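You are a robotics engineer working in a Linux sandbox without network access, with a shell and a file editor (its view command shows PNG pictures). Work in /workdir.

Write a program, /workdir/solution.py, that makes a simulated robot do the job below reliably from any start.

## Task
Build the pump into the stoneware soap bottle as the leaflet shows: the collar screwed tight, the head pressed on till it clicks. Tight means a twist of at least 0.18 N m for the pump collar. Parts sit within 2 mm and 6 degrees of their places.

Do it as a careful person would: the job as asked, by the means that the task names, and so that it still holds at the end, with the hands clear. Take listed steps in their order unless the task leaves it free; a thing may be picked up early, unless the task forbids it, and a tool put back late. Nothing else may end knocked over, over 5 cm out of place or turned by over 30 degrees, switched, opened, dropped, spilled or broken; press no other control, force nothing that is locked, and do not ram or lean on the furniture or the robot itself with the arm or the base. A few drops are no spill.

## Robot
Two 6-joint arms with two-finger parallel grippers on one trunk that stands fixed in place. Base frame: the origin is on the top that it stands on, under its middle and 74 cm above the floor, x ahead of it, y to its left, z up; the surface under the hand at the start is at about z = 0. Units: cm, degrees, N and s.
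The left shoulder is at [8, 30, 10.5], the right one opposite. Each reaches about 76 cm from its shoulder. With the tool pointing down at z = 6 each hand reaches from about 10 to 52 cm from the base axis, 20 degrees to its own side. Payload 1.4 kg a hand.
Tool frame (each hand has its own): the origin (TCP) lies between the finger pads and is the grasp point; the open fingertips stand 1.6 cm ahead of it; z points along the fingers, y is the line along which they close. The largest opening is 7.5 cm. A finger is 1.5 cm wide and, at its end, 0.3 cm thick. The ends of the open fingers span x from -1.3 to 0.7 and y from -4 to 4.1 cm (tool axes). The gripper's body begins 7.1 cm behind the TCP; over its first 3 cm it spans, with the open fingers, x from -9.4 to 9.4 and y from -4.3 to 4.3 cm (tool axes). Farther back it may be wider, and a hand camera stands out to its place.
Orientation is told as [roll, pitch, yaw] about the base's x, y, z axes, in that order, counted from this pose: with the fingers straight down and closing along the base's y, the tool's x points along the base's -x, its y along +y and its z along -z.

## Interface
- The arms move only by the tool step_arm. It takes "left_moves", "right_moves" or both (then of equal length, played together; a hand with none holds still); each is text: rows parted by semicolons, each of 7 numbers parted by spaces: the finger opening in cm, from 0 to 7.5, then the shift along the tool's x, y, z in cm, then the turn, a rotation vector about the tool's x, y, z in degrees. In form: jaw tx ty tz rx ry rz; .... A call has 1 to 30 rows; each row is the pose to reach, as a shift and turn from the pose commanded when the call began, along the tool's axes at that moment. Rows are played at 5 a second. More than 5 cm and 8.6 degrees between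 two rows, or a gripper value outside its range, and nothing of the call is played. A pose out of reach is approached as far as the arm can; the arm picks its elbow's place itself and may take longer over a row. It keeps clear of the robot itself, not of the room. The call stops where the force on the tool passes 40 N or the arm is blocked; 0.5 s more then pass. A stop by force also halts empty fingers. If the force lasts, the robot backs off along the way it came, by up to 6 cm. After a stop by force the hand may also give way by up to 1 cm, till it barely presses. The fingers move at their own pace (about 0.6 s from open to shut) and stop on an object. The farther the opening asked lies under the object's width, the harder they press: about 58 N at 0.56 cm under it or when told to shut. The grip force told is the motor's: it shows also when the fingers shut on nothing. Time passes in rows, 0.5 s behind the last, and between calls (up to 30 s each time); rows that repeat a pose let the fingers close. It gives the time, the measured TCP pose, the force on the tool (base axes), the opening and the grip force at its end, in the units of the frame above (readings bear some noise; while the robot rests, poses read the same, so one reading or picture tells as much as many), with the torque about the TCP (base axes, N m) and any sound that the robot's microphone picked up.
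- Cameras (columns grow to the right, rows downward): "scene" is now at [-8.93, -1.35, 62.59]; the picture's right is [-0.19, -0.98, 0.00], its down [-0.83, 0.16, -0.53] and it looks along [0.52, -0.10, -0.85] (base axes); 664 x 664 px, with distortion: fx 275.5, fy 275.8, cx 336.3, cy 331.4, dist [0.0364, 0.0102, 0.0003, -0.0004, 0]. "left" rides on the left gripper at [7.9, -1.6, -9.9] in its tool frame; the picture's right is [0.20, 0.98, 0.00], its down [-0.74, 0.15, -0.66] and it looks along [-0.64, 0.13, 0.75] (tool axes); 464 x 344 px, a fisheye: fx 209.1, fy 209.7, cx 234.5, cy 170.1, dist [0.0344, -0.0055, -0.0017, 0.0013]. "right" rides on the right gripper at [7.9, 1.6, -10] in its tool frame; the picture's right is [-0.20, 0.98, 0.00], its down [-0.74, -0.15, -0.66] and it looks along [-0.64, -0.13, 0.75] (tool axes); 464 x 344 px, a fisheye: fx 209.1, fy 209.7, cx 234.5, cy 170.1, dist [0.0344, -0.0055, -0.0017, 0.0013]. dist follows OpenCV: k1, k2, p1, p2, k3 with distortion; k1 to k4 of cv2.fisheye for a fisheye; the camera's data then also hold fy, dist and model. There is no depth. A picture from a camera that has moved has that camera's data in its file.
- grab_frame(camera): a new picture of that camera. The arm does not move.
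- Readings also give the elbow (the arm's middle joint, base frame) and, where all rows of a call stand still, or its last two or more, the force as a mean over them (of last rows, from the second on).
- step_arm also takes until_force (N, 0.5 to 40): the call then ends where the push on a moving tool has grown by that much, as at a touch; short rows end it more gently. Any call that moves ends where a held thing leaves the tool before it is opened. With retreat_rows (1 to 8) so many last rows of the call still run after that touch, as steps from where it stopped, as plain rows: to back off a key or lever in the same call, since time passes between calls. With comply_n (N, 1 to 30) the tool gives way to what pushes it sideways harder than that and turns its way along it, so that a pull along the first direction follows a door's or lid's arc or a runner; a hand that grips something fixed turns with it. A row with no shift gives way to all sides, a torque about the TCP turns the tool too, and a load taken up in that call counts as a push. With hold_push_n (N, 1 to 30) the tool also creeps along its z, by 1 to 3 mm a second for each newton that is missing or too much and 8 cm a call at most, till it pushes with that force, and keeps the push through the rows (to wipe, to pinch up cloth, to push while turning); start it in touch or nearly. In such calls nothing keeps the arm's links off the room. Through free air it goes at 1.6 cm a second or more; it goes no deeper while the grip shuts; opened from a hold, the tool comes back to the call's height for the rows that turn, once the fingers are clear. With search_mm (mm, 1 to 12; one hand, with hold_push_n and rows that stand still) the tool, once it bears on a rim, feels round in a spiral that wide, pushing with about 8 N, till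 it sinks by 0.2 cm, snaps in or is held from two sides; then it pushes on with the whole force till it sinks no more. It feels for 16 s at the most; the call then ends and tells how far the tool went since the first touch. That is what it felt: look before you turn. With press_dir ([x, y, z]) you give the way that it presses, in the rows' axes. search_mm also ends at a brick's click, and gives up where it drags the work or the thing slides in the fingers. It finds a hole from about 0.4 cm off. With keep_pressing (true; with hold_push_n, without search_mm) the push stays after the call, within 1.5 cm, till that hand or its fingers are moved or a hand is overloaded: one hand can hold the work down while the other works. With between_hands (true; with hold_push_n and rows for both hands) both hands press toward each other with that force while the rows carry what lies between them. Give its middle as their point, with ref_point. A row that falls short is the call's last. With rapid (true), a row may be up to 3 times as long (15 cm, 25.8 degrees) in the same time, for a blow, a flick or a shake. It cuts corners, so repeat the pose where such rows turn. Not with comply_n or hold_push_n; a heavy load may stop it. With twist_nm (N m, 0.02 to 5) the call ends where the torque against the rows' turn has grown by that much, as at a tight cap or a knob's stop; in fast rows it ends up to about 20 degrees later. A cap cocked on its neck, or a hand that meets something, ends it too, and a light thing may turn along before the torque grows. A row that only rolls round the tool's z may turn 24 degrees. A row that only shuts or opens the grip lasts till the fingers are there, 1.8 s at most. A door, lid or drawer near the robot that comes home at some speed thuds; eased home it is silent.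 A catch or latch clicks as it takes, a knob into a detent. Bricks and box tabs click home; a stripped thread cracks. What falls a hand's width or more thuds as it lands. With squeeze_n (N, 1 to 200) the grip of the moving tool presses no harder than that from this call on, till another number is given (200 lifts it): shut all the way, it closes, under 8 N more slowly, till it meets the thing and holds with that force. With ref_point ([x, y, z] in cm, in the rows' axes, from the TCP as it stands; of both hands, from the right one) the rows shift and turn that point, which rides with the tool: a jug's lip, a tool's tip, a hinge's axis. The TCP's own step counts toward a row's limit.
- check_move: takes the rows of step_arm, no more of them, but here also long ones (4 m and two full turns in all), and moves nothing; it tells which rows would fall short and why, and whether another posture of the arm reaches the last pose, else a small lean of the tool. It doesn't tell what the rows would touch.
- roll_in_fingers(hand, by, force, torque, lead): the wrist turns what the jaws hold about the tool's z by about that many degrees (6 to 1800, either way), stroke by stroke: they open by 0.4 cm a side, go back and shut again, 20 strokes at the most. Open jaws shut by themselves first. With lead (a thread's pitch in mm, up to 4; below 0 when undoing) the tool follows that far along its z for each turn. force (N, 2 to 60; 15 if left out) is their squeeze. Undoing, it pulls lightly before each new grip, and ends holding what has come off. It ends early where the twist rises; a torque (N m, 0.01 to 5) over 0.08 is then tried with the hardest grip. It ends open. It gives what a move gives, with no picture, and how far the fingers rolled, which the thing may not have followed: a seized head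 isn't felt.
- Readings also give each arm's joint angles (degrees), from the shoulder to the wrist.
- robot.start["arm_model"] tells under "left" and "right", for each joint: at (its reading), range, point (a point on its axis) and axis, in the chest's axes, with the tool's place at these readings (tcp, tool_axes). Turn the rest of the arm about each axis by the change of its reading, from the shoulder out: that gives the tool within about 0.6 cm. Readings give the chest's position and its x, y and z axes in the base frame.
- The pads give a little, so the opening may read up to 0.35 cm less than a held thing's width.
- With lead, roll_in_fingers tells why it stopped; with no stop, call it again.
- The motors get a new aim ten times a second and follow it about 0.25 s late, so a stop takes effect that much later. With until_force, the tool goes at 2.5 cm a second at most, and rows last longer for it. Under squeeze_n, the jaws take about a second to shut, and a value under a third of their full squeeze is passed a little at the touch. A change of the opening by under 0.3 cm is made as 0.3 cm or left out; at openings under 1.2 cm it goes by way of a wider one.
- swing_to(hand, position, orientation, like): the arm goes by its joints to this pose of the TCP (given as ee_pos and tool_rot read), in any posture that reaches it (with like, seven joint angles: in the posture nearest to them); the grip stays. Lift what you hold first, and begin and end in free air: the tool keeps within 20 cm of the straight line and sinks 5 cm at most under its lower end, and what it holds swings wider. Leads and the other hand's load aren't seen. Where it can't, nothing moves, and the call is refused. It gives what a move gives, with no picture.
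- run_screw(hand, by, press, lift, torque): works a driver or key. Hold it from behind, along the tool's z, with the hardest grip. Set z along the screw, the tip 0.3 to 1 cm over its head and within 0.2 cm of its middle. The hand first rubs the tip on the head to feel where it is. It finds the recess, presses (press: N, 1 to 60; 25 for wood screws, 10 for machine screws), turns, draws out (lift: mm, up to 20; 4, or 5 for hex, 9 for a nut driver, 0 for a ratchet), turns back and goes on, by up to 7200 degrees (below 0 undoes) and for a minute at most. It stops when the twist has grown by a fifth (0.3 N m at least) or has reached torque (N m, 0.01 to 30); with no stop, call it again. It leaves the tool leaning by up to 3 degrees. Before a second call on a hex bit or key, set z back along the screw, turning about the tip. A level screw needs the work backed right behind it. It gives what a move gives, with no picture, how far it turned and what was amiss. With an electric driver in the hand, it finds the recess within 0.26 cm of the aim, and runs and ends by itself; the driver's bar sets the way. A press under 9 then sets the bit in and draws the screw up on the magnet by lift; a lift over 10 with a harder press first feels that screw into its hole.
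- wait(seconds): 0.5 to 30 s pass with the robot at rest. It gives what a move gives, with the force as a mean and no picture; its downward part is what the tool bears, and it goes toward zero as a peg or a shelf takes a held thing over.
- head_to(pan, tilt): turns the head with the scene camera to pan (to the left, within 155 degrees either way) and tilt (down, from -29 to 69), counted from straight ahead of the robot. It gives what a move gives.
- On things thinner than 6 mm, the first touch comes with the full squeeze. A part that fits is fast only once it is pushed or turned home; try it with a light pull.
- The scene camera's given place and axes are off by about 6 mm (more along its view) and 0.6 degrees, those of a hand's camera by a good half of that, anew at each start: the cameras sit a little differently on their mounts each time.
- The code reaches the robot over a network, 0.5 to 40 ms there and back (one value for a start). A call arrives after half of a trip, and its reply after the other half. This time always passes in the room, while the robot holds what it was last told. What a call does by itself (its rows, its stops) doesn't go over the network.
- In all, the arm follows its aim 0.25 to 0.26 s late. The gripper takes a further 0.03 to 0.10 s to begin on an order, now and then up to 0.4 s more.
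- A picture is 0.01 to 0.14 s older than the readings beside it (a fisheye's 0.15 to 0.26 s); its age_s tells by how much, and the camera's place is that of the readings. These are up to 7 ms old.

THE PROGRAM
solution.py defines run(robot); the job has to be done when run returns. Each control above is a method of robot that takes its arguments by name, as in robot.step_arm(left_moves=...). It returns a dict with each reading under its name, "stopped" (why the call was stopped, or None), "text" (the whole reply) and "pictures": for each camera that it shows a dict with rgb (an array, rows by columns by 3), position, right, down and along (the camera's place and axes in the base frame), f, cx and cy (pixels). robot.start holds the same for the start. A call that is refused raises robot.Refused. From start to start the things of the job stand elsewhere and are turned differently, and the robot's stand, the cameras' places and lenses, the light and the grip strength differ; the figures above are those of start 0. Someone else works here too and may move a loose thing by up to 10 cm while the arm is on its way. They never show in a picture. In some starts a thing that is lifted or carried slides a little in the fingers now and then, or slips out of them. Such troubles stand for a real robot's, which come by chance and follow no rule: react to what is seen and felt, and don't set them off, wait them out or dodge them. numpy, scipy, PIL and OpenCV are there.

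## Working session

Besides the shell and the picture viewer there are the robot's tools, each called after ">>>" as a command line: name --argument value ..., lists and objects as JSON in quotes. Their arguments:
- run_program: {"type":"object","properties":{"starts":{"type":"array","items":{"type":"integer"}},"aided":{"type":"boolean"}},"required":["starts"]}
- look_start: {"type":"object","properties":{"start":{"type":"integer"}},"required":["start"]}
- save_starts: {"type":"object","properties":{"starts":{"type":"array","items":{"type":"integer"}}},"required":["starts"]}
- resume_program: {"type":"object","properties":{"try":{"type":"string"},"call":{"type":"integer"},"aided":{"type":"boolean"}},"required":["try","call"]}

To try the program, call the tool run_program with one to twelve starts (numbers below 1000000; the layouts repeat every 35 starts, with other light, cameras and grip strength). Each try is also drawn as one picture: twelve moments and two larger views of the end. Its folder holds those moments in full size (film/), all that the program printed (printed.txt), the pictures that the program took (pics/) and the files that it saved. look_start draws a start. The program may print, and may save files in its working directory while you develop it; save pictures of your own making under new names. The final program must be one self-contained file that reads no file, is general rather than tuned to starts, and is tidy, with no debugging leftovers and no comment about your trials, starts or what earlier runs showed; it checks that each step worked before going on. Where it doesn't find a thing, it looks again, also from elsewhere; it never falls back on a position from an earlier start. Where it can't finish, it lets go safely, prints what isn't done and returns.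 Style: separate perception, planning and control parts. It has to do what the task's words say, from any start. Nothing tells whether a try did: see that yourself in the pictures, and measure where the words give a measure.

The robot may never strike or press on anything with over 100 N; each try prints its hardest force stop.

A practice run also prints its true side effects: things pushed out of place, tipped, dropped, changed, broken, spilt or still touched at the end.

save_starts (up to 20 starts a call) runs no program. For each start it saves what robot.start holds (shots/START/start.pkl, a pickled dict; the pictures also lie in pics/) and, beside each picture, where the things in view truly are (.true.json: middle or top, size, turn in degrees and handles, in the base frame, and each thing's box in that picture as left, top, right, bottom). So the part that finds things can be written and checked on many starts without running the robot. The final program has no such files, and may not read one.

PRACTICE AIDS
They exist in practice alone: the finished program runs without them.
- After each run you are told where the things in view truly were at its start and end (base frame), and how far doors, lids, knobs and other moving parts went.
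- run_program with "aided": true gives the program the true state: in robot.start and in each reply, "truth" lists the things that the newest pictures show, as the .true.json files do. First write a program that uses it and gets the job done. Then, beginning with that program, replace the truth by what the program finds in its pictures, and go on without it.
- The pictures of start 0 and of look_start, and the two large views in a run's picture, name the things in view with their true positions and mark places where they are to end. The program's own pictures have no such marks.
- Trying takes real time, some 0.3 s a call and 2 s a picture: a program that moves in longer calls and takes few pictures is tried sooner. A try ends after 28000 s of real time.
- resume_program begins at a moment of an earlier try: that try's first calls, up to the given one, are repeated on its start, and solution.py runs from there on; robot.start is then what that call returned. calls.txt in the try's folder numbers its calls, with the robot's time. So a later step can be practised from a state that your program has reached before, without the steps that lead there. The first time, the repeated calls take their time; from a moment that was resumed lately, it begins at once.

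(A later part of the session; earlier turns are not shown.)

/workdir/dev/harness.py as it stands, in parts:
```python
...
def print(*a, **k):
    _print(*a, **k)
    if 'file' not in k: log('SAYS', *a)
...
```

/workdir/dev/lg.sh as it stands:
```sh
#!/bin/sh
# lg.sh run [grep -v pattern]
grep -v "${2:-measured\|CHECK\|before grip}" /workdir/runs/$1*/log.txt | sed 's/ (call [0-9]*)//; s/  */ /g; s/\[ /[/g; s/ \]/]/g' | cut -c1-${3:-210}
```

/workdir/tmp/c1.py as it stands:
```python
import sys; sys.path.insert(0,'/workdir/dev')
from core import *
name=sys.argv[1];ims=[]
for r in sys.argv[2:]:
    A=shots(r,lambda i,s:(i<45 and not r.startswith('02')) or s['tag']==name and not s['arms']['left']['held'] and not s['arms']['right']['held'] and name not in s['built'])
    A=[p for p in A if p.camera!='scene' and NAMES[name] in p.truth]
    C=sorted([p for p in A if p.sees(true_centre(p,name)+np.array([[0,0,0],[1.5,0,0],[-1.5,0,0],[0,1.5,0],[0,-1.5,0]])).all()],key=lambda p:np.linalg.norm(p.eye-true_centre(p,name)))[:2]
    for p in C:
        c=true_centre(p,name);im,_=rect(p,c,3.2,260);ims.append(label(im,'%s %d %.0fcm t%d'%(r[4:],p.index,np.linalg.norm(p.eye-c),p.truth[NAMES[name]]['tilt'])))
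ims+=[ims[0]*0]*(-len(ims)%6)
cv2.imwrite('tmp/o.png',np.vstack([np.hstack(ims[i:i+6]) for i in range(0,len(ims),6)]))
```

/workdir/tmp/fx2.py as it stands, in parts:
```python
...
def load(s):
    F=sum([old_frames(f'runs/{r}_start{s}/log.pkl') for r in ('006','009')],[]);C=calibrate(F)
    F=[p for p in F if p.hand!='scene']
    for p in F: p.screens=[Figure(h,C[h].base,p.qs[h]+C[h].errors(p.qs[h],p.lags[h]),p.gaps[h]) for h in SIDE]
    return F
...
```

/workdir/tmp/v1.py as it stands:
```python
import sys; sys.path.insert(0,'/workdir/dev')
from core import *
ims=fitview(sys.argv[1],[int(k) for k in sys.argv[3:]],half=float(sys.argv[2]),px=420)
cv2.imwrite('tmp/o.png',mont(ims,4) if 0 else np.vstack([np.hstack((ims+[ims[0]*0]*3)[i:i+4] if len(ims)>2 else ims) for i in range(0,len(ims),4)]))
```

```bash
cd /workdir; grep "tighten turn\|stroke\|SAYS" runs/021_start7/log.txt | sed 's/  */ /g' | awk '/tighten turn/{printf "%s/%s/%s ", $5,$7,$9; next} {print ""; print substr($0,1,150)}' | head -c 7000
```

```text
[344 554s] stroke collar [10.14] lag [-0.44 0.97 -1.22 0.65 0.78 -0.76] TRUE collar origin [ 0. 0. 10.14] tilt 0 yaw -171.0 (call 344) bottle [37.9, 1

[353 574s] stroke collar [10.04] lag [-0.51 1.16 -1.44 0.98 0.69 -0.59] TRUE collar origin [ 0. 0. 10.04] tilt 0 yaw 69.0 (call 353) bottle [37.9, 10.

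[363 595s] stroke collar [9.94] lag [-0.62 0.87 -0.86 0.67 1.07 -0.91] TRUE collar origin [0. 0. 9.93] tilt 0 yaw -52.0 (call 363) bottle [37.9, 10.7,

[373 614s] stroke collar [9.83] lag [-0.38 0.8 -0.89 0.96 0.72 -1.15] TRUE collar origin [0. 0. 9.84] tilt 0 yaw -172.0 (call 373) bottle [37.9, 10.7,

[382 632s] stroke collar [9.74] lag [-0.46 1. -1.24 1.06 0.7 -0.85] TRUE collar origin [0. 0. 9.73] tilt 0 yaw 68.0 (call 382) bottle [37.9, 10.8, 6.4

[392 652s] stroke collar [9.64] lag [-0.41 1.14 -1.37 1.06 0.76 -0.78] TRUE collar origin [0. 0. 9.64] tilt 0 yaw -53.0 (call 392) bottle [37.9, 10.8,

[402 671s] stroke collar [9.54] lag [-0.45 0.96 -1.21 0.94 0.98 -0.94] TRUE collar origin [0. 0. 9.54] tilt 0 yaw -173.0 (call 402) bottle [37.9, 10.8

[412 691s] stroke collar [9.46] lag [-0.45 1.05 -1.14 0.89 1. -0.88] TRUE collar origin [0. 0. 9.43] tilt 0 yaw 66.0 (call 412) bottle [37.9, 10.8, 6.

[422 711s] stroke collar [9.34] lag [-0.62 0.79 -0.81 0.57 0.96 -0.94] TRUE collar origin [0. 0. 9.34] tilt 0 yaw -54.0 (call 422) bottle [37.9, 10.8,

[435 731s] stroke collar [9.29] lag [-0.55 0.89 -0.87 0.54 1.04 -0.6 ] TRUE collar origin [0. 0. 9.34] tilt 0 yaw -132.0 (call 435) bottle [37.9, 10.8

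[453 764s] stroke collar [9.29] lag [ 0.21 0.95 -0.83 -1.22 -0.5 0.72] TRUE collar origin [0.1 0. 9.34] tilt 0 yaw -132.0 (call 453) bottle [37.9, 10.
3.0/0.081/-0.002 5.9/0.080/-0.039 9.0/0.070/-0.050 12.0/0.051/-0.026 14.9/0.038/-0.003 17.7/0.084/-0.052 20.7/0.076/0.004 23.4/0.069/-0.022 26.5/0.055/0.004 29.2/0.064/0.018 32.1/0.046/-0.028 
[475 792s] stroke collar [9.24] lag [-0.22 1.22 -1.65 1.51 1.07 -1.02] TRUE collar origin [0. 0. 9.23] tilt 0 yaw -164.0 (call 475) bottle [38.0, 10.8
3.0/0.062/-0.039 5.4/0.062/-0.093 7.9/0.178/-0.073 8.4/0.150/-0.128 9.3/0.187/-0.172 10.3/0.244/-0.176 11.2/0.235/-0.190 11.9/0.281/-0.229 12.5/0.344/-0.269 13.6/0.410/-0.366 14.6/0.443/-0.405 15.5/0.494/-0.474 16.5/0.551/-0.498 17.4/0.581/-0.516 18.3/0.711/-0.630 19.2/0.742/-0.679 20.2/0.812/-0.754 21.3/0.894/-0.837 22.6/0.968/-0.855 23.9/0.947/-0.867 25.0/0.878/-0.829 26.6/0.879/-0.802 28.0/0.877/-0.797 29.6/0.858/-0.804 31.0/0.846/-0.829 
[528 852s] stroke collar [9.21] lag [-0.35 1.35 -1.76 1.57 1.08 -0.91] TRUE collar origin [0. 0. 9.23] tilt 0 yaw 172.0 (call 528) bottle [38.0, 10.8,
3.0/0.556/-0.483 1.9/0.715/-0.718 2.4/0.898/-0.886 2.9/0.934/-0.891 3.7/0.832/-0.775 5.0/0.808/-0.776 6.5/0.789/-0.766 7.9/0.774/-0.684 9.5/0.701/-0.639 11.1/0.687/-0.621 13.2/0.681/-0.642 15.3/0.441/-0.405 17.9/0.331/-0.254 21.1/0.348/-0.304 24.4/0.662/-0.557 26.7/0.816/-0.704 28.6/0.775/-0.661 30.3/0.754/-0.699 
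[563 894s] stroke collar [9.24] lag [-0.35 1.36 -1.64 1.5 1.2 -1.1 ] TRUE collar origin [ 0. -0.1 9.23] tilt 1 yaw 168.0 (call 563) bottle [37.9, 10.7
3.0/0.597/-0.528 2.0/0.747/-0.743 2.4/0.937/-0.914 3.1/0.999/-0.951 4.0/0.864/-0.810 5.6/0.943/-0.883 7.0/0.907/-0.878 8.2/0.879/-0.866 9.7/0.886/-0.865 11.1/0.783/-0.780 12.9/0.774/-0.753 14.9/0.702/-0.650 17.1/0.516/-0.503 19.9/0.474/-0.455 22.9/0.347/-0.337 26.6/0.557/-0.458 29.0/0.756/-0.680 30.9/0.846/-0.828 
[599 937s] stroke collar [9.24] lag [-0.31 1.26 -1.34 1.15 1.15 -0.78] TRUE collar origin [0.1 0. 9.34] tilt 1 yaw 166.0 (call 599) bottle [37.9, 10.6
3.0/0.571/-0.521 1.7/0.652/-0.687 2.4/0.751/-0.741 2.8/0.832/-0.859 3.6/0.922/-0.890 4.2/0.989/-0.957 5.2/0.935/-0.882 6.4/0.973/-0.939 7.5/0.868/-0.853 8.9/0.993/-0.939 10.1/0.852/-0.823 11.4/0.849/-0.849 12.7/0.820/-0.765 14.5/0.759/-0.736 16.4/0.730/-0.677 18.3/0.645/-0.649 20.4/0.569/-0.505 22.9/0.489/-0.397 25.8/0.287/-0.267 29.0/0.556/-0.466 31.7/0.813/-0.686 
[637 982s] stroke collar [9.26] lag [-0.29 1.21 -1.51 1.38 1.11 -0.9 ] TRUE collar origin [0.1 0. 9.23] tilt 2 yaw 165.0 (call 637) bottle [38.0, 10.5
3.0/0.482/-0.497 2.1/0.627/-0.595 2.8/0.727/-0.681 3.2/0.791/-0.748 3.8/0.925/-0.853 4.7/0.934/-0.898 6.0/1.004/-0.955 7.1/1.023/-0.961 8.3/0.965/-0.937 9.4/0.991/-0.938 10.3/0.978/-0.953 11.4/1.000/-0.901 12.4/0.916/-0.858 13.8/0.773/-0.733 16.0/0.674/-0.617 18.3/0.661/-0.652 20.7/0.417/-0.416 24.0/0.108/-0.074 29.9/0.656/-0.658 32.7/0.855/-0.789 
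[677 1030s] stroke collar [9.25] lag [-0.25 1.26 -1.67 1.53 1.14 -1.11] TRUE collar origin [0.2 0. 9.23] tilt 2 yaw 164.0 (call 677) bottle [38.1, 10.
3.0/0.486/-0.396 2.3/0.593/-0.598 3.2/0.753/-0.722 3.9/0.897/-0.840 4.8/1.031/-0.978 5.9/0.945/-0.932 7.5/1.005/-0.942 9.0/0.972/-0.970 10.6/0.890/-0.828 12.9/0.849/-0.859 15.0/0.755/-0.726 17.8/0.658/-0.632 20.8/0.508/-0.445 24.4/0.318/-0.293 27.9/0.568/-0.471 31.8/0.835/-0.755 
[713 1075s] stroke collar [9.23] lag [-0.37 1.18 -1.48 1.48 1.31 -1.2 ] TRUE collar origin [0.3 0. 9.23] tilt 3 yaw 163.0 (call 713) bottle [38.2, 10.
3.0/0.473/-0.441 2.1/0.536/-0.500 2.9/0.739/-0.731 3.3/0.820/-0.828 4.0/0.938/-0.886 4.9/0.991/-0.920 6.0/0.966/-0.967 6.9/1.000/-0.961 8.2/0.959/-0.957 9.3/0.960/-0.934 10.3/0.962/-0.893 11.7/0.873/-0.805 13.3/0.866/-0.832 15.0/0.732/-0.627 17.7/0.692/-0.656 19.9/0.558/-0.547 22.8/0.262/-0.232 26.2/0.307/-0.233 29.6/0.555/-0.464 31.9/0.721/-0.702 
[751 1120s] stroke collar [9.26] lag [-0.14 1.22 -1.63 1.4 0.74 -0.86] TRUE collar origin [0.3 0. 9.23] tilt 3 yaw 163.0 (call 751) bottle [38.4, 10.4
3.0/0.407/-0.336 2.9/0.623/-0.573 3.5/0.771/-0.724 4.2/0.902/-0.800 5.2/0.999/-0.925 6.3/1.087/-1.028 7.5/1.109/-1.033 9.1/0.971/-0.908 10.7/0.961/-0.936 12.2/0.929/-0.861 14.0/0.783/-0.772 16.5/0.783/-0.707 18.5/0.568/-0.536 21.4/0.271/-0.251 25.1/0.214/-0.210 29.3/0.463/-0.412 32.4/0.470/-0.438 
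[785 1161s] stroke collar [9.28] lag [-0.39 1.3 -1.83 1.84 1.13 -1.06] TRUE collar origin [ 0.4 -0.1 9.23] tilt 4 yaw 163.0 (call 785) bottle [38.6, 1
3.0/0.333/-0.271 2.8/0.521/-0.472 3.2/0.683/-0.642 4.0/0.903/-0.798 5.0/0.940/-0.852 6.4/0.920/-0.824 8.1/1.081/-0.961 8.9/0.915/-0.828 10.9/1.009/-0.964 12.2/0.986/-0.916 13.3/0.990/-0.886 14.4/0.887/-0.840 16.1/0.851/-0.747 17.7/0.373/-0.383 21.4/0.315/-0.234 25.2/0.325/-0.190 29.3/0.543/-0.400 32.7/0.566/-0.481 
[819 1202s] stroke collar [9.33] lag [-0.31 1.18 -1.19 1.05 1.12 -0.9 ] TRUE collar origin [ 0.4 -0.1 9.23] tilt 4 yaw 163.0 (call 819) bottle [38.8, 

[823 1210s] SAYS the collar does not get tight

[833 1228s] stroke collar [9.24] lag [-0.15 1.23 0.39 0.84 0.71 0.57] TRUE collar origin [0. 0. 9.23] tilt 0 yaw 163.0 (call 833) bottle [38.5, 10.3, 

[851 1262s] stroke collar [9.23] lag [ 0.12 0.67 -0.57 -0.74 -0.5 -0.72] TRUE collar origin [0. 0. 9.23] tilt 0 yaw 163.0 (call 851) bottle [38.5, 10.
3.0/0.495/-0.469 2.2/0.629/-0.596 3.1/0.787/-0.724 3.7/0.833/-0.809 4.4/0.943/-0.882 5.4/1.035/-0.944 6.4/1.051/-1.023 7.2/0.903/-0.797 9.0/0.787/-0.712 11.1/0.820/-0.776 12.9/0.769/-0.679 15.3/0.648/-0.532 18.1/0.466/-0.427 21
```

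```bash
cd /workdir; for r in 0 2 3 12 15 21; do echo "== $r"; grep "tighten turn\|SAYS" runs/021_start$r/log.txt | sed 's/  */ /g' | awk '/tighten turn/{printf "%s/%s/%s ", $5,$7,$9; next}' | tail -c 330; echo; done
```

```text
== 0
0.243 11.5/0.282/-0.187 12.2/0.256/-0.244 12.7/0.288/-0.234 13.1/0.277/-0.280 13.6/0.314/-0.296 14.3/0.345/-0.262 15.0/0.366/-0.347 15.9/0.361/-0.384 16.2/0.385/-0.352 16.8/0.413/-0.427 17.6/0.399/-0.397 18.6/0.401/-0.385 19.2/0.312/-0.367 20.2/0.409/-0.377 20.9/0.396/-0.392 21.6/0.361/-0.367 21.9/0.367/-0.362 22.8/0.430/-0.371 
== 2
3.0/0.075/0.011 5.5/0.081/-0.012 8.3/0.081/-0.008 11.0/0.071/0.042 13.8/0.061/-0.022 16.3/0.096/0.001 19.0/0.046/-0.006 21.6/0.108/-0.044 24.0/0.121/-0.062 24.7/0.169/-0.133 25.6/0.168/-0.186 26.3/0.207/-0.165 27.3/0.160/-0.143 28.2/0.277/-0.231 29.1/0.375/-0.304 30.0/0.401/-0.376 3.0/0.464/-0.384 
== 3
8/-0.002 29.4/0.064/-0.060 32.6/0.108/-0.028 3.0/0.076/-0.012 5.7/0.045/-0.013 8.4/0.068/-0.016 11.3/0.099/-0.036 14.3/0.048/-0.004 16.8/0.065/-0.027 19.5/0.111/-0.132 22.0/0.186/-0.209 22.5/0.207/-0.142 23.6/0.228/-0.193 24.4/0.275/-0.216 25.4/0.284/-0.252 26.4/0.329/-0.231 27.4/0.397/-0.291 28.3/0.391/-0.378 29.0/0.430/-0.363 
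== 12
/0.104/-0.063 25.4/0.139/-0.117 26.0/0.112/-0.060 28.7/0.197/-0.125 29.7/0.147/-0.174 30.4/0.192/-0.159 3.0/0.191/-0.160 3.9/0.193/-0.149 4.9/0.204/-0.153 5.8/0.208/-0.197 6.6/0.211/-0.187 7.5/0.223/-0.203 8.1/0.252/-0.162 9.0/0.276/-0.201 10.0/0.272/-0.203 10.7/0.263/-0.222 11.2/0.309/-0.245 12.0/0.337/-0.259 12.8/0.468/-0.428 
== 15
060/-0.035 15.6/0.048/-0.024 17.9/0.097/-0.030 20.4/0.049/-0.007 22.9/0.028/0.013 25.4/0.055/-0.031 28.2/0.042/-0.001 30.8/0.037/-0.004 3.0/0.070/-0.010 5.6/0.033/-0.064 8.5/0.122/-0.080 9.3/0.113/-0.076 12.2/0.140/-0.101 13.3/0.191/-0.144 14.1/0.236/-0.236 15.3/0.257/-0.222 16.3/0.364/-0.373 17.5/0.373/-0.374 18.7/0.451/-0.389 
== 21
01/-0.028 18.3/0.045/-0.041 20.4/0.090/-0.038 22.5/0.085/-0.065 24.7/0.213/-0.140 25.2/0.166/-0.147 25.9/0.166/-0.181 26.4/0.176/-0.147 27.0/0.226/-0.176 27.7/0.224/-0.183 28.0/0.189/-0.190 28.4/0.198/-0.175 28.8/0.238/-0.217 29.3/0.278/-0.261 30.2/0.284/-0.255 3.0/0.392/-0.333 3.0/0.346/-0.341 3.5/0.418/-0.385 4.3/0.482/-0.458 
```

```bash
cd /workdir; grep "tighten turn\|stroke\|SAYS" runs/021_start0/log.txt | tail -n +8 | sed 's/  */ /g' | awk '/tighten turn/{printf "%s/%s/%s ", $5,$7,$9; next} {print ""; print substr($0,1,150)}' | tail -c 2000; echo; sh dev/lg.sh 021_start0 "CHECK\|fill" 200 | sed -n '1,400p' | grep -n "gasket" | head -30
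```

```text
[652 985s] stroke collar [9.69] lag [ 0.04 0.97 -0.08 0.82 1.09 -1.27] TRUE collar origin [0. 0. 9.64] tilt 0 yaw 102.0 (call 652) bottle [41.4, 6.7, 

[664 1012s] stroke collar [9.58] lag [ 0.03 1.03 -0.3 1.28 1.09 -1.53] TRUE collar origin [0. 0. 9.54] tilt 0 yaw -18.0 (call 664) bottle [41.4, 6.7, 

[676 1039s] stroke collar [9.48] lag [ 0.03 0.8 0.1 0.82 1.1 -1.21] TRUE collar origin [0. 0. 9.43] tilt 0 yaw -138.0 (call 676) bottle [41.4, 6.7, 6.

[689 1067s] stroke collar [9.38] lag [ 0.15 0.84 0.1 0.91 0.78 -1.27] TRUE collar origin [0. 0. 9.34] tilt 0 yaw 102.0 (call 689) bottle [41.4, 6.7, 6

[702 1095s] stroke collar [9.28] lag [ 0.25 0.99 -0.26 1.09 0.71 -1.3 ] TRUE collar origin [0. 0. 9.23] tilt 0 yaw -18.0 (call 702) bottle [41.4, 6.7,

[723 1138s] stroke collar [9.25] lag [ 0.29 -0.48 1.14 0.14 0.2 -0.92] TRUE collar origin [0. 0. 9.23] tilt 0 yaw -18.0 (call 723) bottle [41.4, 6.7, 
3.0/0.106/-0.043 5.4/0.126/-0.061 5.6/0.124/-0.104 6.2/0.166/-0.135 6.8/0.162/-0.139 7.2/0.144/-0.134 7.7/0.158/-0.101 8.1/0.178/-0.122 8.6/0.127/-0.103 9.1/0.138/-0.123 9.5/0.214/-0.189 10.1/0.244/-0.167 10.8/0.313/-0.243 11.5/0.282/-0.187 12.2/0.256/-0.244 12.7/0.288/-0.234 13.1/0.277/-0.280 13.6/0.314/-0.296 14.3/0.345/-0.262 15.0/0.366/-0.347 15.9/0.361/-0.384 16.2/0.385/-0.352 16.8/0.413/-0.427 17.6/0.399/-0.397 18.6/0.401/-0.385 19.2/0.312/-0.367 20.2/0.409/-0.377 20.9/0.396/-0.392 21.6/0.361/-0.367 21.9/0.367/-0.362 22.8/0.430/-0.371 
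[783 1212s] stroke collar [9.24] lag [ 1.14 -1.22 1.81 1.22 -0.69 0.57] TRUE collar origin [0. 0. 9.23] tilt 0 yaw -35.0 (call 783) bottle [41.4, 6.7,

[788 1223s] SAYS the head is not where it was seen

[925 1423s] SAYS The pump is built.

12:[40 68s] measured #0 pics [26] | gasket 0.71/112 t0.9 err [-0.11 0.16 -0.03]
13:[40 68s] WAY gasket cost 0.3 left 0 lean 23 open 4.22 cpu 22
14:[44 75s] measured #1 pics [28] | gasket 0.90/109 t0.7 err [-0.1 0.17 -0.02]
15:[48 81s] before grip gasket pad off [0. 0.06 0.04] gap 4.24 q [-38. 3. 33. 34. -9. 21.] lag [0.09 -0.82 0.01 0.33 0.47 0.11]
16:[50 87s] SAYS the fingers did not get hold of the gasket
17:[56 95s] found gasket NONE
18:[67 113s] found gasket fit 0.52 at [28.58 11.24 1.19] t0 err [-0.18 0.02 -0.68] T29
19:[70 119s] rival gasket score 1.20 fit 0.47 t0 -> t0 support 0.38
20:[70 119s] measured #2 pics [39] | gasket 0.41/93 t0.1 err [-0.03 -0.05 -0.67] T29
21:[70 119s] WAY gasket cost 2.0 right 1 lean 53 open 4.22 cpu 30
22:[76 134s] measured #3 pics [42] | gasket 0.05/36 t0.1 err [-0.03 -0.05 -0.67] T29
23:[80 139s] before grip gasket pad off [-0.04 0.02 -0.05] gap 4.22 q [70. 19. 26. 1. -30. 28.] lag [-0.04 0.04 0.07 -0.03 -0. 0.]
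24:[81 142s] gripped gasket pad off [-0.07 0.03 -0.05] gap 2.84 q [70. 19. 26. 1. -30. 28.] lag [-0.06 0.04 0.06 -0.03 0.03 0.01]
26:[89 157s] measured #5 pics [46, 47] | bottle 0.68/447 t0.1 err [-0.07 0.14 -0.] | gasket 0.24/233 t4.9 err [-0.01 0.07 -0.54] T30
27:[92 160s] measured #6 pics [48, 49] | bottle 0.62/474 t0.1 err [-0.07 0.18 -0.] | gasket 0.20/201 t0.6 err [-0.07 0.04 -0.62] T25
28:[92 160s] gate gasket off [0.01 -0.23 -0.25] turn [-0.66 0.11 -0.] gap 2.84 TRUE gasket origin [0. -0.1 12.07] tilt 25 yaw -117.0 bottle [41.1, 6.3, 6.4] tilt 0 yaw -39.0
29:[95 162s] measured #7 pics [50, 51] | bottle 0.69/479 t0.1 err [-0.06 0.19 -0.] | gasket 0.25/163 t0.0 err [-0.01 0.15 -0.55] T25
30:[95 162s] gate gasket off [0.06 -0.14 0.36] turn [-0.06 0.03 -0.] gap 2.84 TRUE gasket origin [0. -0.1 11.66] tilt 25 yaw -117.0 bottle [41.1, 6.3, 6.4] tilt 0 yaw -39.0
31:[103 172s] measured #8 pics [52, 53] | bottle 0.69/455 t0.1 err [-0.07 0.17 -0.] | gasket 0.22/216 t1.1 err [0.04 0.13 -0.52] T25
32:[103 172s] gate gasket off [0.11 -0.04 -0.11] turn [-1.04 0.57 -0.] gap 2.84 TRUE gasket origin [0. 0. 11.16] tilt 25 yaw -116.0 bottle [41.1, 6.3, 6.4] tilt 0 yaw -39.0
33:[111 182s] measured #9 pics [54, 55] | bottle 0.69/429 t0.1 err [-0.06 0.16 -0.] | gasket 0.22/196 t0.8 err [0.04 0.16 -0.56] T25
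34:[111 182s] gate gasket off [-0. -0. -0.05] turn [-0.03 0.83 0.] gap 2.84 TRUE gasket origin [-0.1 0. 11.27] tilt 25 yaw -117.0 bottle [41.1, 6.3, 6.4] tilt 0 yaw -39.0
35:[115 186s] measured #10 pics [56, 57] | bottle 0.66/346 t0.1 err [0.01 0.15 -0.] | gasket 0.67/258 t0.9 err [-0.08 0.08 -0.1]
36:[115 186s] SEAT gasket [0.4 -0.06 0.88] TRUE gasket origin [-0.3 0. 10.46] tilt 0 yaw -118.0 bottle [41.1, 6.3, 6.4] tilt 0 yaw -39.0
45:[137 231s] measured #14 pics [66] | bottle 0.72/101 t0.0 err [-0.01 0.07 0.] | gasket 0.70/98 t0.8 err [-0.13 0.02 -0.09]
46:[142 241s] measured #15 pics [68, 69] | bottle 0.75/99 t0.0 err [-0.01 0.1 0.] | gasket 0.69/96 t0.8 err [-0.13 0.06 -0.1] | barrel 0.71/453 t1.7 err [-0.01 0.18 0.07] T2
47:[145 243s] measured #16 pics [70, 71] | bottle 0.75/98 t0.0 err [-0.01 0.09 0.] | gasket 0.67/102 t0.8 err [-0.13 0.04 -0.1] | barrel 0.68/455 t0.2 err [-0.01 0.28 -0.01]
49:[148 246s] measured #17 pics [72, 73] | bottle 0.74/237 t0.0 err [0.04 0.22 -0.] | gasket 0.66/158 t0.7 err [-0.07 0.19 -0.09] | barrel 0.50/298 t0.3 err [-0.08 0.17 -0.1]
51:[153 251s] measured #18 pics [74, 75] | bottle 0.74/234 t0.0 err [0.06 0.26 -0.] | gasket 0.66/158 t0.6 err [-0.05 0.23 -0.1] | barrel 0.52/285 t0.6 err [-0.04 0.23 -0.07]
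53:[156 254s] measured #19 pics [76, 77] | bottle 0.80/255 t0.1 err [0.02 0.18 -0.1] T2 | gasket 0.21/133 t0.8 err [-0.2 0.25 -0.49] T31 | barrel 0.53/261 t2.7 err [-0.14 0.06 -0.2] T3
```

```bash
cd /workdir; sh dev/lg.sh 021_start21 "CHECK\|fill\|stops so far: 1'\]$\|tighten\|stroke" 230 | awk -F'[[ ]' '$2>=535 && $2<=645'
```

```text
[539 830s] rival head score 6.64 fit 0.75 t73 -> t76 support 0.45
[539 830s] rival head score 6.52 fit 0.74 t66 -> t66 support 0.47
[539 830s] rival head score 6.25 fit 0.72 t95 -> t91 support 0.38
[539 830s] rival head score 5.59 fit 0.66 t7 -> t7 support 0.28
[539 830s] rival head score 5.44 fit 0.72 t156 -> t161 support 0.30
[539 830s] measured #79 pics [211] | head 0.48/178 t77.8 err [-0.18 -0.11 0.13] T31
[543 840s] rival head score 12.10 fit 0.69 t67 -> t61 support 0.47
[543 840s] measured #80 pics [211, 213] | head 0.46/271 t58.2 err [-0.19 0.45 0.16] T31
[543 840s] WAY head cost 0.9 right 0 lean 60 open 3.8600000000000003 cpu 119
[547 849s] measured #81 pics [215] | head 0.55/116 t58.5 err [-0.14 0.37 0.13] T31
[550 854s] before grip head pad off [0.01 0.07 0.07] gap 3.85 q [47. -1. 39. 59. 10. -22.] lag [-0.29 0.92 0.07 -0.19 0.22 0.42]
[551 858s] gripped head pad off [-0.03 0.09 0.13] gap 2.55 q [47. -1. 38. 59. 10. -22.] lag [-0.29 0.87 0.23 -0.4 0.11 0.32]
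[555 866s] measured #82 pics [217] | bottle 0.82/70 t0.0 err [0.14 0.21 0.] | piston 0.67/27 t0.2 err [0.14 0.23 -0.11] | collar 0.69/109 t0.5 err [0.15 0.21 -0.01]
[560 874s] measured #83 pics [219, 220] | bottle 0.83/125 t0.0 err [0.09 0.08 0.] | piston 0.81/56 t0.1 err [0.09 0.07 -0.1] | collar 0.72/183 t0.5 err [0.09 0.07 -0.] | head 0.43/237 t1.3 err [0.41 -0.17 -0.13] T55
[563 877s] measured #84 pics [221, 222] | bottle 0.83/126 t0.0 err [0.06 0.05 0.] | piston 0.62/47 t0.1 err [0.06 0.04 -0.09] | collar 0.68/171 t0.5 err [0.07 0.05 0.02] | head 0.41/232 t0.8 err [0.41 -0.21 -0.08] T55
[563 877s] gate head off [-0.07 0.01 -0.07] turn [-0.5 0.69 0.] gap 2.52 TRUE head origin [0.4 1.6 15.4] tilt 55 yaw 150.0 bottle [35.8, -5.1, 6.4] tilt 0 yaw 71.0
[566 879s] measured #85 pics [223, 224] | bottle 0.79/133 t0.0 err [0.07 0.08 0.] | piston 0.51/32 t0.2 err [0.06 0.08 -0.11] | collar 0.70/169 t0.5 err [0.09 0.07 0.01] | head 0.44/228 t0.3 err [0.38 -0.16 -0.19] T54
[566 879s] gate head off [-0. -0.07 -0.08] turn [-0.3 -0.01 -0.] gap 2.52 TRUE head origin [0.4 1.5 14.6] tilt 54 yaw 152.0 bottle [35.8, -5.1, 6.4] tilt 0 yaw 71.0
[572 886s] measured #86 pics [225, 226] | bottle 0.84/131 t0.0 err [0.07 0.08 0.] | piston 0.53/29 t0.2 err [0.06 0.08 -0.11] | collar 0.70/166 t0.5 err [0.09 0.08 0.01] | head 0.42/222 t0.7 err [0.43 -0.14 -0.09] T55
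[572 886s] gate head off [0.12 -0.04 -0.18] turn [-0.1 0.71 0.] gap 2.52 TRUE head origin [0.5 1.5 14.4] tilt 55 yaw 151.0 bottle [35.8, -5.1, 6.4] tilt 0 yaw 71.0
[575 889s] measured #87 pics [227, 228] | bottle 0.81/136 t0.0 err [0.05 0.09 0.] | piston 0.47/37 t0.2 err [0.04 0.09 -0.11] | collar 0.69/169 t0.5 err [0.08 0.08 0.01] | head 0.41/231 t0.9 err [0.48 -0.1 -0.1] T55
[575 889s] gate head off [0.01 0.01 -0.01] turn [0.69 0.55 0.] gap 2.52 TRUE head origin [0.3 1.5 14.6] tilt 55 yaw 152.0 bottle [35.8, -5.1, 6.4] tilt 0 yaw 71.0
[577 892s] dipped head [-0.34] lag [0.03 2.75 1.28 -0.33 -7.95 -0.07] TRUE head origin [0.5 1.7 14.] tilt 55 yaw 149.0 bottle [35.8, -5.1, 6.4] tilt 0 yaw 71.0
[579 895s] pressed [-0.3 -0.6 11.7] 13.56
[580 896s] pressed [-2. -1.9 15.5] 13.45
[581 897s] pressed [0. -1. 17.8] 13.38
[582 899s] pressed [-0.7 0. 21.4] 13.31
[583 900s] pressed [-1. 0.2 24.6] 13.26
[584 901s] pressed [-1.6 1. 27.1] 12.87
[585 902s] NOTE step_arm stopped in row 4 (right hand): the arm was blocked; the commanded pose is now the measured one ['stops so far: 1', 'stopped in row 4 (right hand): the arm was blocked; the commanded pose is now the measure
[591 908s] measured #88 pics [229, 230] | bottle 0.84/130 t0.0 err [0.02 0.1 0.] | piston 0.54/10 t0.2 err [0.01 0.01 -0.11] | collar 0.73/165 t0.5 err [0.04 0. -0.] | head 0.05/217 t1.4 err [-0.01 -12.87 13.39] T180
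[593 908s] measured #89 pics [231, 232] | bottle 0.88/126 t0.0 err [0.03 0.12 -0.] | piston 0.60/12 t0.2 err [0.02 0.03 -0.11] | collar 0.72/162 t0.5 err [0.04 0.02 -0.01] | head 0.05/218 t1.2 err [-0.02 -12.84 13.44] T180
[593 908s] SAYS the head is not to be seen in its place
[601 924s] found head fit 0.77 at [36.48 8.94 3.44] t175 err [-0.35 0.16 -0.06] T180
[604 930s] rival head score 4.80 fit 0.72 t178 -> t180 support 0.58
[604 930s] rival head score 4.57 fit 0.71 t178 -> t180 support 0.54
[604 930s] rival head score 4.46 fit 0.66 t126 -> t136 support 0.22
[604 930s] rival head score 3.84 fit 0.61 t174 -> t180 support 0.39
[604 930s] measured #90 pics [237] | head 0.59/130 t179.9 err [-0.05 0.43 -0.01] T180
[607 936s] rival head score 10.69 fit 0.73 t178 -> t180 support 0.59
[607 936s] rival head score 10.61 fit 0.73 t177 -> t180 support 0.59
[607 936s] rival head score 10.47 fit 0.73 t176 -> t180 support 0.52
[607 936s] rival head score 9.47 fit 0.65 t177 -> t180 support 0.44
[607 936s] measured #91 pics [237, 239] | head 0.59/223 t179.6 err [0.03 0.31 -0.02] T180
[610 943s] rival head score 18.51 fit 0.76 t179 -> t180 support 0.52
[610 943s] measured #92 pics [237, 239, 241] | head 0.52/378 t179.7 err [0.02 0.32 -0.01] T180
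[610 943s] WAY head cost 4.0 left spare lean 172 open 3.0 cpu 140
[614 951s] measured #93 pics [243] | head 0.37/80 t179.6 err [0.07 0.32 -0.03] T180
[623 962s] before grip head pad off [0.86 -1.38 -0.04] gap 2.97 q [-48. 18. 15. 53. 7. 97.] lag [0.07 1.69 0.04 2.36 -0.22 -0.48]
[625 966s] SAYS the fingers did not get hold of the head
[634 981s] found head fit 0.76 at [37.08 6.82 2.18] t77 err [-0.09 0.42 0.15] T90
[637 986s] rival head score 5.30 fit 0.79 t74 -> t80 support 0.37
[637 986s] rival head score 5.21 fit 0.77 t13 -> t14 support 0.25
[637 986s] rival head score 4.97 fit 0.73 t12 -> t17 support 0.26
[637 986s] rival head score 4.93 fit 0.73 t64 -> t71 support 0.43
[637 986s] rival head score 4.81 fit 0.73 t61 -> t55 support 0.20
[637 986s] measured #94 pics [247] | head 0.35/122 t79.2 err [0.02 0.41 0.31] T90
[640 993s] rival head score 11.27 fit 0.81 t92 -> t91 support 0.57
[640 993s] rival head score 9.77 fit 0.72 t66 -> t75 support 0.31
[640 993s] rival head score 9.74 fit 0.72 t55 -> t56 support 0.26
[640 993s] rival head score 9.55 fit 0.71 t9 -> t9 support 0.26
[640 993s] rival head score 9.28 fit 0.70 t66 -> t65 support 0.26
[640 993s] measured #95 pics [247, 249] | head 0.57/285 t91.3 err [0.14 0.26 -0.02] T90
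[640 993s] SAYS no hand can get at the head
[645 1004s] found head fit 0.76 at [36.99 6.79 1.97] t69 err [-0.18 0.37 0.1] T90
```

```bash
cd /workdir; python3 tmp/v1.py 021_start21 3.5 79 80 81 83 84 >/dev/null 2>&1; Z=15.5 python3 tmp/v1.py 021_start21 3.5 79 80 81 84 86; grep -o "'name': 'pump head'[^}]*}" -m1 runs/021_start21/log.txt | head -2; python3 - <<'E'
import json
j=json.load(open('/workdir/shots/21/pics/000_scene.true.json'))
for t in (j if isinstance(j,list) else j['things']):
    if 'head' in t['name']: print(t)
E
```

```text
{'name': 'pump head', 'centre': [16.4, -16.2, 1.4], 'size': [2.6, 5.7, 2.2], 'yaw': -87.0, 'tilt': 32, 'foot_top_z': [-1.1, 3.9], 'box': [382, 330, 391, 350]}
```

View /workdir/tmp/o.png

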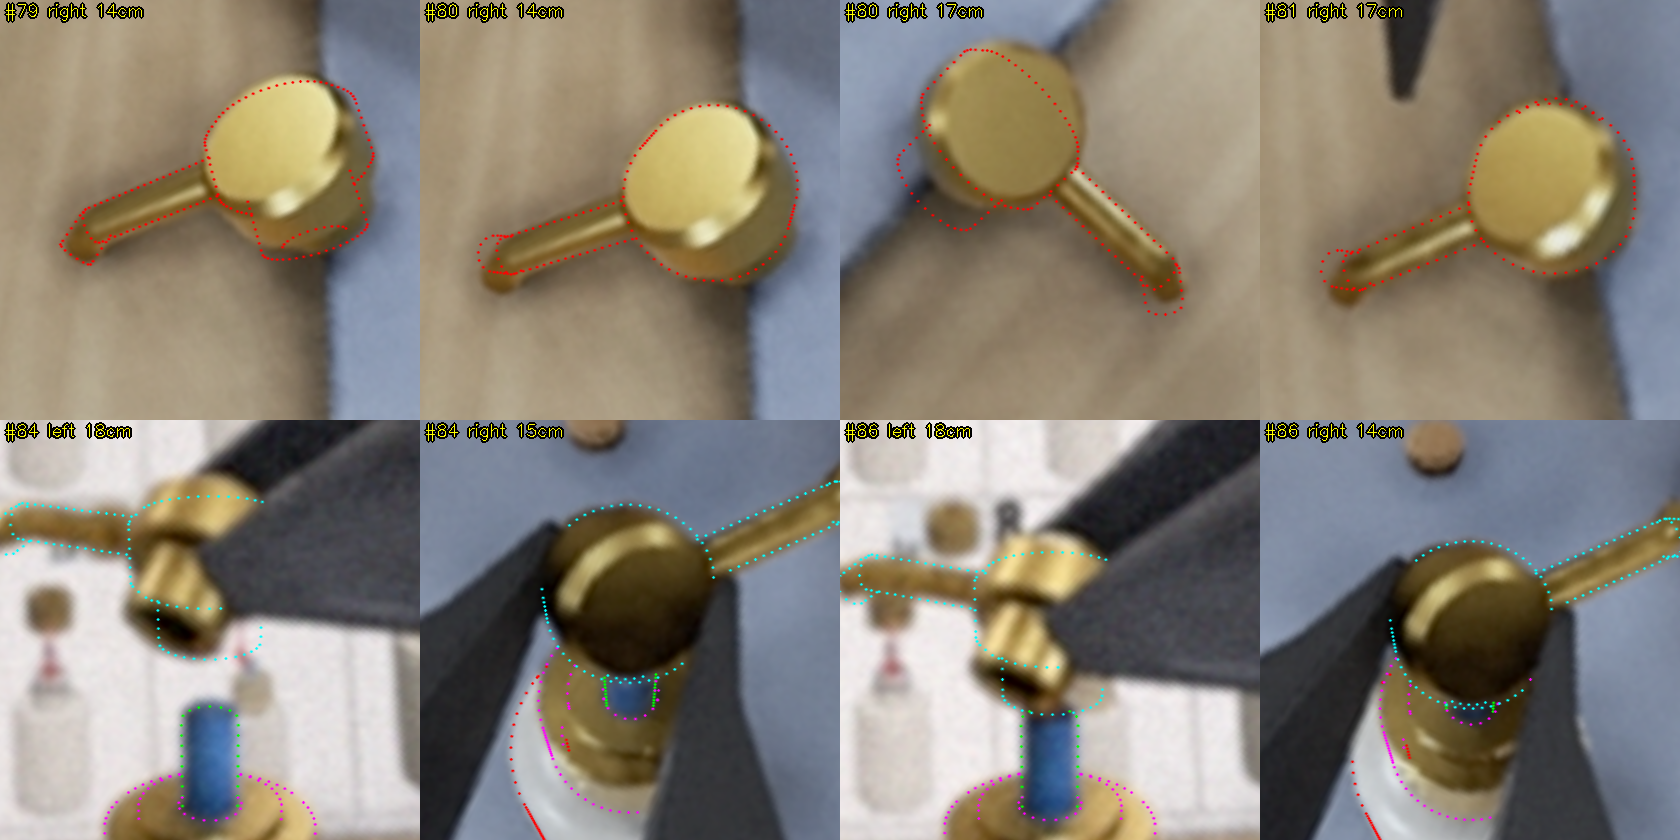

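```bash
cd /workdir; sh dev/lg.sh 021_start22 "CHECK\|tighten\|stroke\|rival" 200 | awk -F'[[ ]' '$2>=150 && $2<=310' | cut -c1-200 | awk 'NR<=22 || NR>52'
```

```text
[155 270s] measured #20 pics [79] | bottle 0.92/200 t0.0 err [-0.17 0. -0.] | gasket 0.80/51 t0.6 err [-0.18 -0.06 -0.07] | barrel 0.63/104 t0.3 err [-0.12 -0. -0.07]
[156 270s] found bottle fit 0.53 at [32.75 8.17 1.] t0 err [0.61 0.62 -0.2]
[159 276s] measured #21 pics [81, 82] | bottle 0.88/236 t0.0 err [-0.05 0.04 0.] | gasket 0.57/84 t0.5 err [-0.04 0.02 -0.05] | barrel 0.59/176 t0.3 err [0.02 0.04 -0.03]
[162 279s] measured #22 pics [83, 84] | bottle 0.90/218 t0.0 err [-0.02 0.02 0.01] | gasket 0.56/68 t0.5 err [-0.01 -0.02 -0.03] | barrel 0.65/165 t0.3 err [0.04 0.02 -0.01]
[162 279s] gate ball off [-0.1 -0.09 -0.25] turn [0.14 0.32 -0.] gap 1.1 TRUE ball origin [0. 0. 13.4] tilt 3 yaw -162.0 bottle [30.8, 8.3, 6.4] tilt 0 yaw 115.0
[165 281s] measured #23 pics [85, 86] | bottle 0.90/208 t0.0 err [0.01 0.07 0.01] | gasket 0.61/61 t0.5 err [0.01 0.04 0.07] | barrel 0.68/130 t0.2 err [0.05 0.06 -0.02]
[165 281s] gate ball off [0.04 -0.04 -0.07] turn [0.43 0.08 -0.] gap 1.1 TRUE ball origin [0.1 0.1 12.6] tilt 3 yaw -162.0 bottle [30.8, 8.3, 6.4] tilt 0 yaw 115.0
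[168 285s] found bottle fit 0.51 at [33.33 8.35 1.] t0 err [1.19 0.8 -0.2]
[170 290s] measured #24 pics [88] | bottle 0.76/99 t0.0 err [-0.05 0.13 0.] | gasket 0.30/64 t0.6 err [-0.03 0.04 -0.08] | barrel 0.71/89 t0.2 err [-0.02 0.09 -0.06]
[170 290s] inside ball pic 88 [0.55 0.41] TRUE ball origin [-0.1 0. 7.6] tilt 47 yaw -150.0 bottle [30.8, 8.3, 6.4] tilt 0 yaw 115.0
[171 290s] found bottle fit 0.58 at [33.52 8.24 1.] t0 err [1.37 0.68 -0.2]
[171 290s] SAYS the bottle has been moved
[175 296s] NOTE step_arm None ['right hand out of reach, approached as far as the arm can: row 4 (row 4: the arm would meet the other arm; short by 1.1 cm and 0.0 degrees)']
[178 302s] found bottle fit 0.64 at [32.43 8. 1.] t0 err [0.28 0.44 -0.2]
[181 309s] measured #25 pics [92] | spring 0.59/73 t0.1 err [-0.07 -0.1 0.]
[181 309s] WAY spring cost 0.7 right 0 lean 30 open 2.75 cpu 59
[185 319s] measured #26 pics [94] | spring 0.37/56 t0.1 err [-0.09 -0.11 -0.]
[185 319s] fill spring 0.79254204 0.6863836
[187 322s] before grip spring pad off [0.01 0.01 -0.08] gap 2.7 q [36. 21. 13. 31. -16. 30.] lag [-0.16 0.99 0.05 -0.72 0.85 -0.09]
[188 325s] gripped spring pad off [-0.06 0.17 -0.1] gap 1.45 q [36. 21. 13. 31. -15. 30.] lag [-0.16 0.98 0.04 -0.63 0.45 -0.09]
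[192 331s] measured #27 pics [96] | bottle 0.11/177 t0.0 err [1.35 0.66 0.] | gasket 0.03/34 t0.6 err [1.39 0.52 -0.07] | barrel 0.18/89 t0.2 err [1.39 0.67 -0.05]
[196 336s] measured #28 pics [98, 99] | bottle 0.16/303 t0.0 err [1.15 0.83 0.] | gasket 0.01/66 t0.6 err [1.19 0.7 -0.07] | barrel 0.13/162 t0.2 err [1.18 0.82 -0.03] | spring 0.53/98 t0.3 err [0.01 
```

```bash
cd /workdir; sh dev/lg.sh 021_start33 "CHECK\|tighten\|stroke" 200 | awk -F'[[ ]' '$2>=112 && $2<=150'; grep -h "fill ball" runs/021*/log.txt runs/020*/log.txt | awk '{printf "%s/%s ", $5,$6}'; python3 tmp/c1.py ball 021_start33 021_start22 021_start0 021_start2 021_start3 021_start7 021_start12 021_start15 021_start21
```

```text
[113 190s] measured #16 pics [61, 62] | bottle 0.82/291 t0.0 err [0.03 0.01 -0.] | gasket 0.90/105 t0.3 err [0.01 0.02 -0.07] | barrel 0.37/203 t1.4 err [0.01 -0.1 -0.04] T2
[113 190s] gate barrel off [-0.1 -0.03 -0.23] turn [0.45 1.31 -0.] gap 2.81 TRUE barrel origin [-0.1 0.1 3.6] tilt 2 yaw 43.0 bottle [35.4, 2.7, 6.4] tilt 0 yaw -164.0
[118 197s] measured #17 pics [63, 64] | bottle 0.86/221 t0.0 err [0.05 -0. 0.] | gasket 0.76/76 t0.4 err [0.05 -0.02 -0.04] | barrel 0.75/147 t0.4 err [-0.02 -0.03 -0.03]
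[118 197s] SEAT barrel [0. -0.03 0.4] TRUE barrel origin [0.1 0. 1.] tilt 0 yaw 43.0 bottle [35.4, 2.7, 6.4] tilt 0 yaw -164.0
[123 207s] fill ball 0.32604977 0.2947402
[123 207s] SAYS the ball is not where it was seen
[128 214s] found ball fit 0.60 at [1.57 6.58 0.59] t0 err [-21.06 12.59 -2.31]
[131 220s] SAYS the ball is not where it was seen
[136 227s] found ball fit 0.60 at [1.62 6.53 0.59] t0 err [-21. 12.55 -2.31]
[139 233s] SAYS the ball is not where it was seen
[144 240s] found ball fit 0.47 at [1.56 6.59 0.59] t0 err [-21.06 12.61 -2.31]
[147 247s] SAYS the ball is not where it was seen
0.0/0.049580127 0.58487266/0.21471402 0.76753604/0.33810526 0.7539228/0.333609 0.6727349/0.35836324 0.79160386/0.3992898 0.58263624/0.29615596 0.68924695/0.44787896 0.07479567/0.08833479 0.87484443/0.41872272 0.32749996/0.1958182 0.9054795/0.36007062 0.0/0.08056687 0.58373004/0.28429702 0.32604977/0.2947402 0.3323776/0.28271538 0.3353814/0.20468514 0.75785416/0.34730765 0.29040334/0.24655633 0.5158049/0.40019742 0.486593/0.21523637 0.5833272/0.33584586 
```

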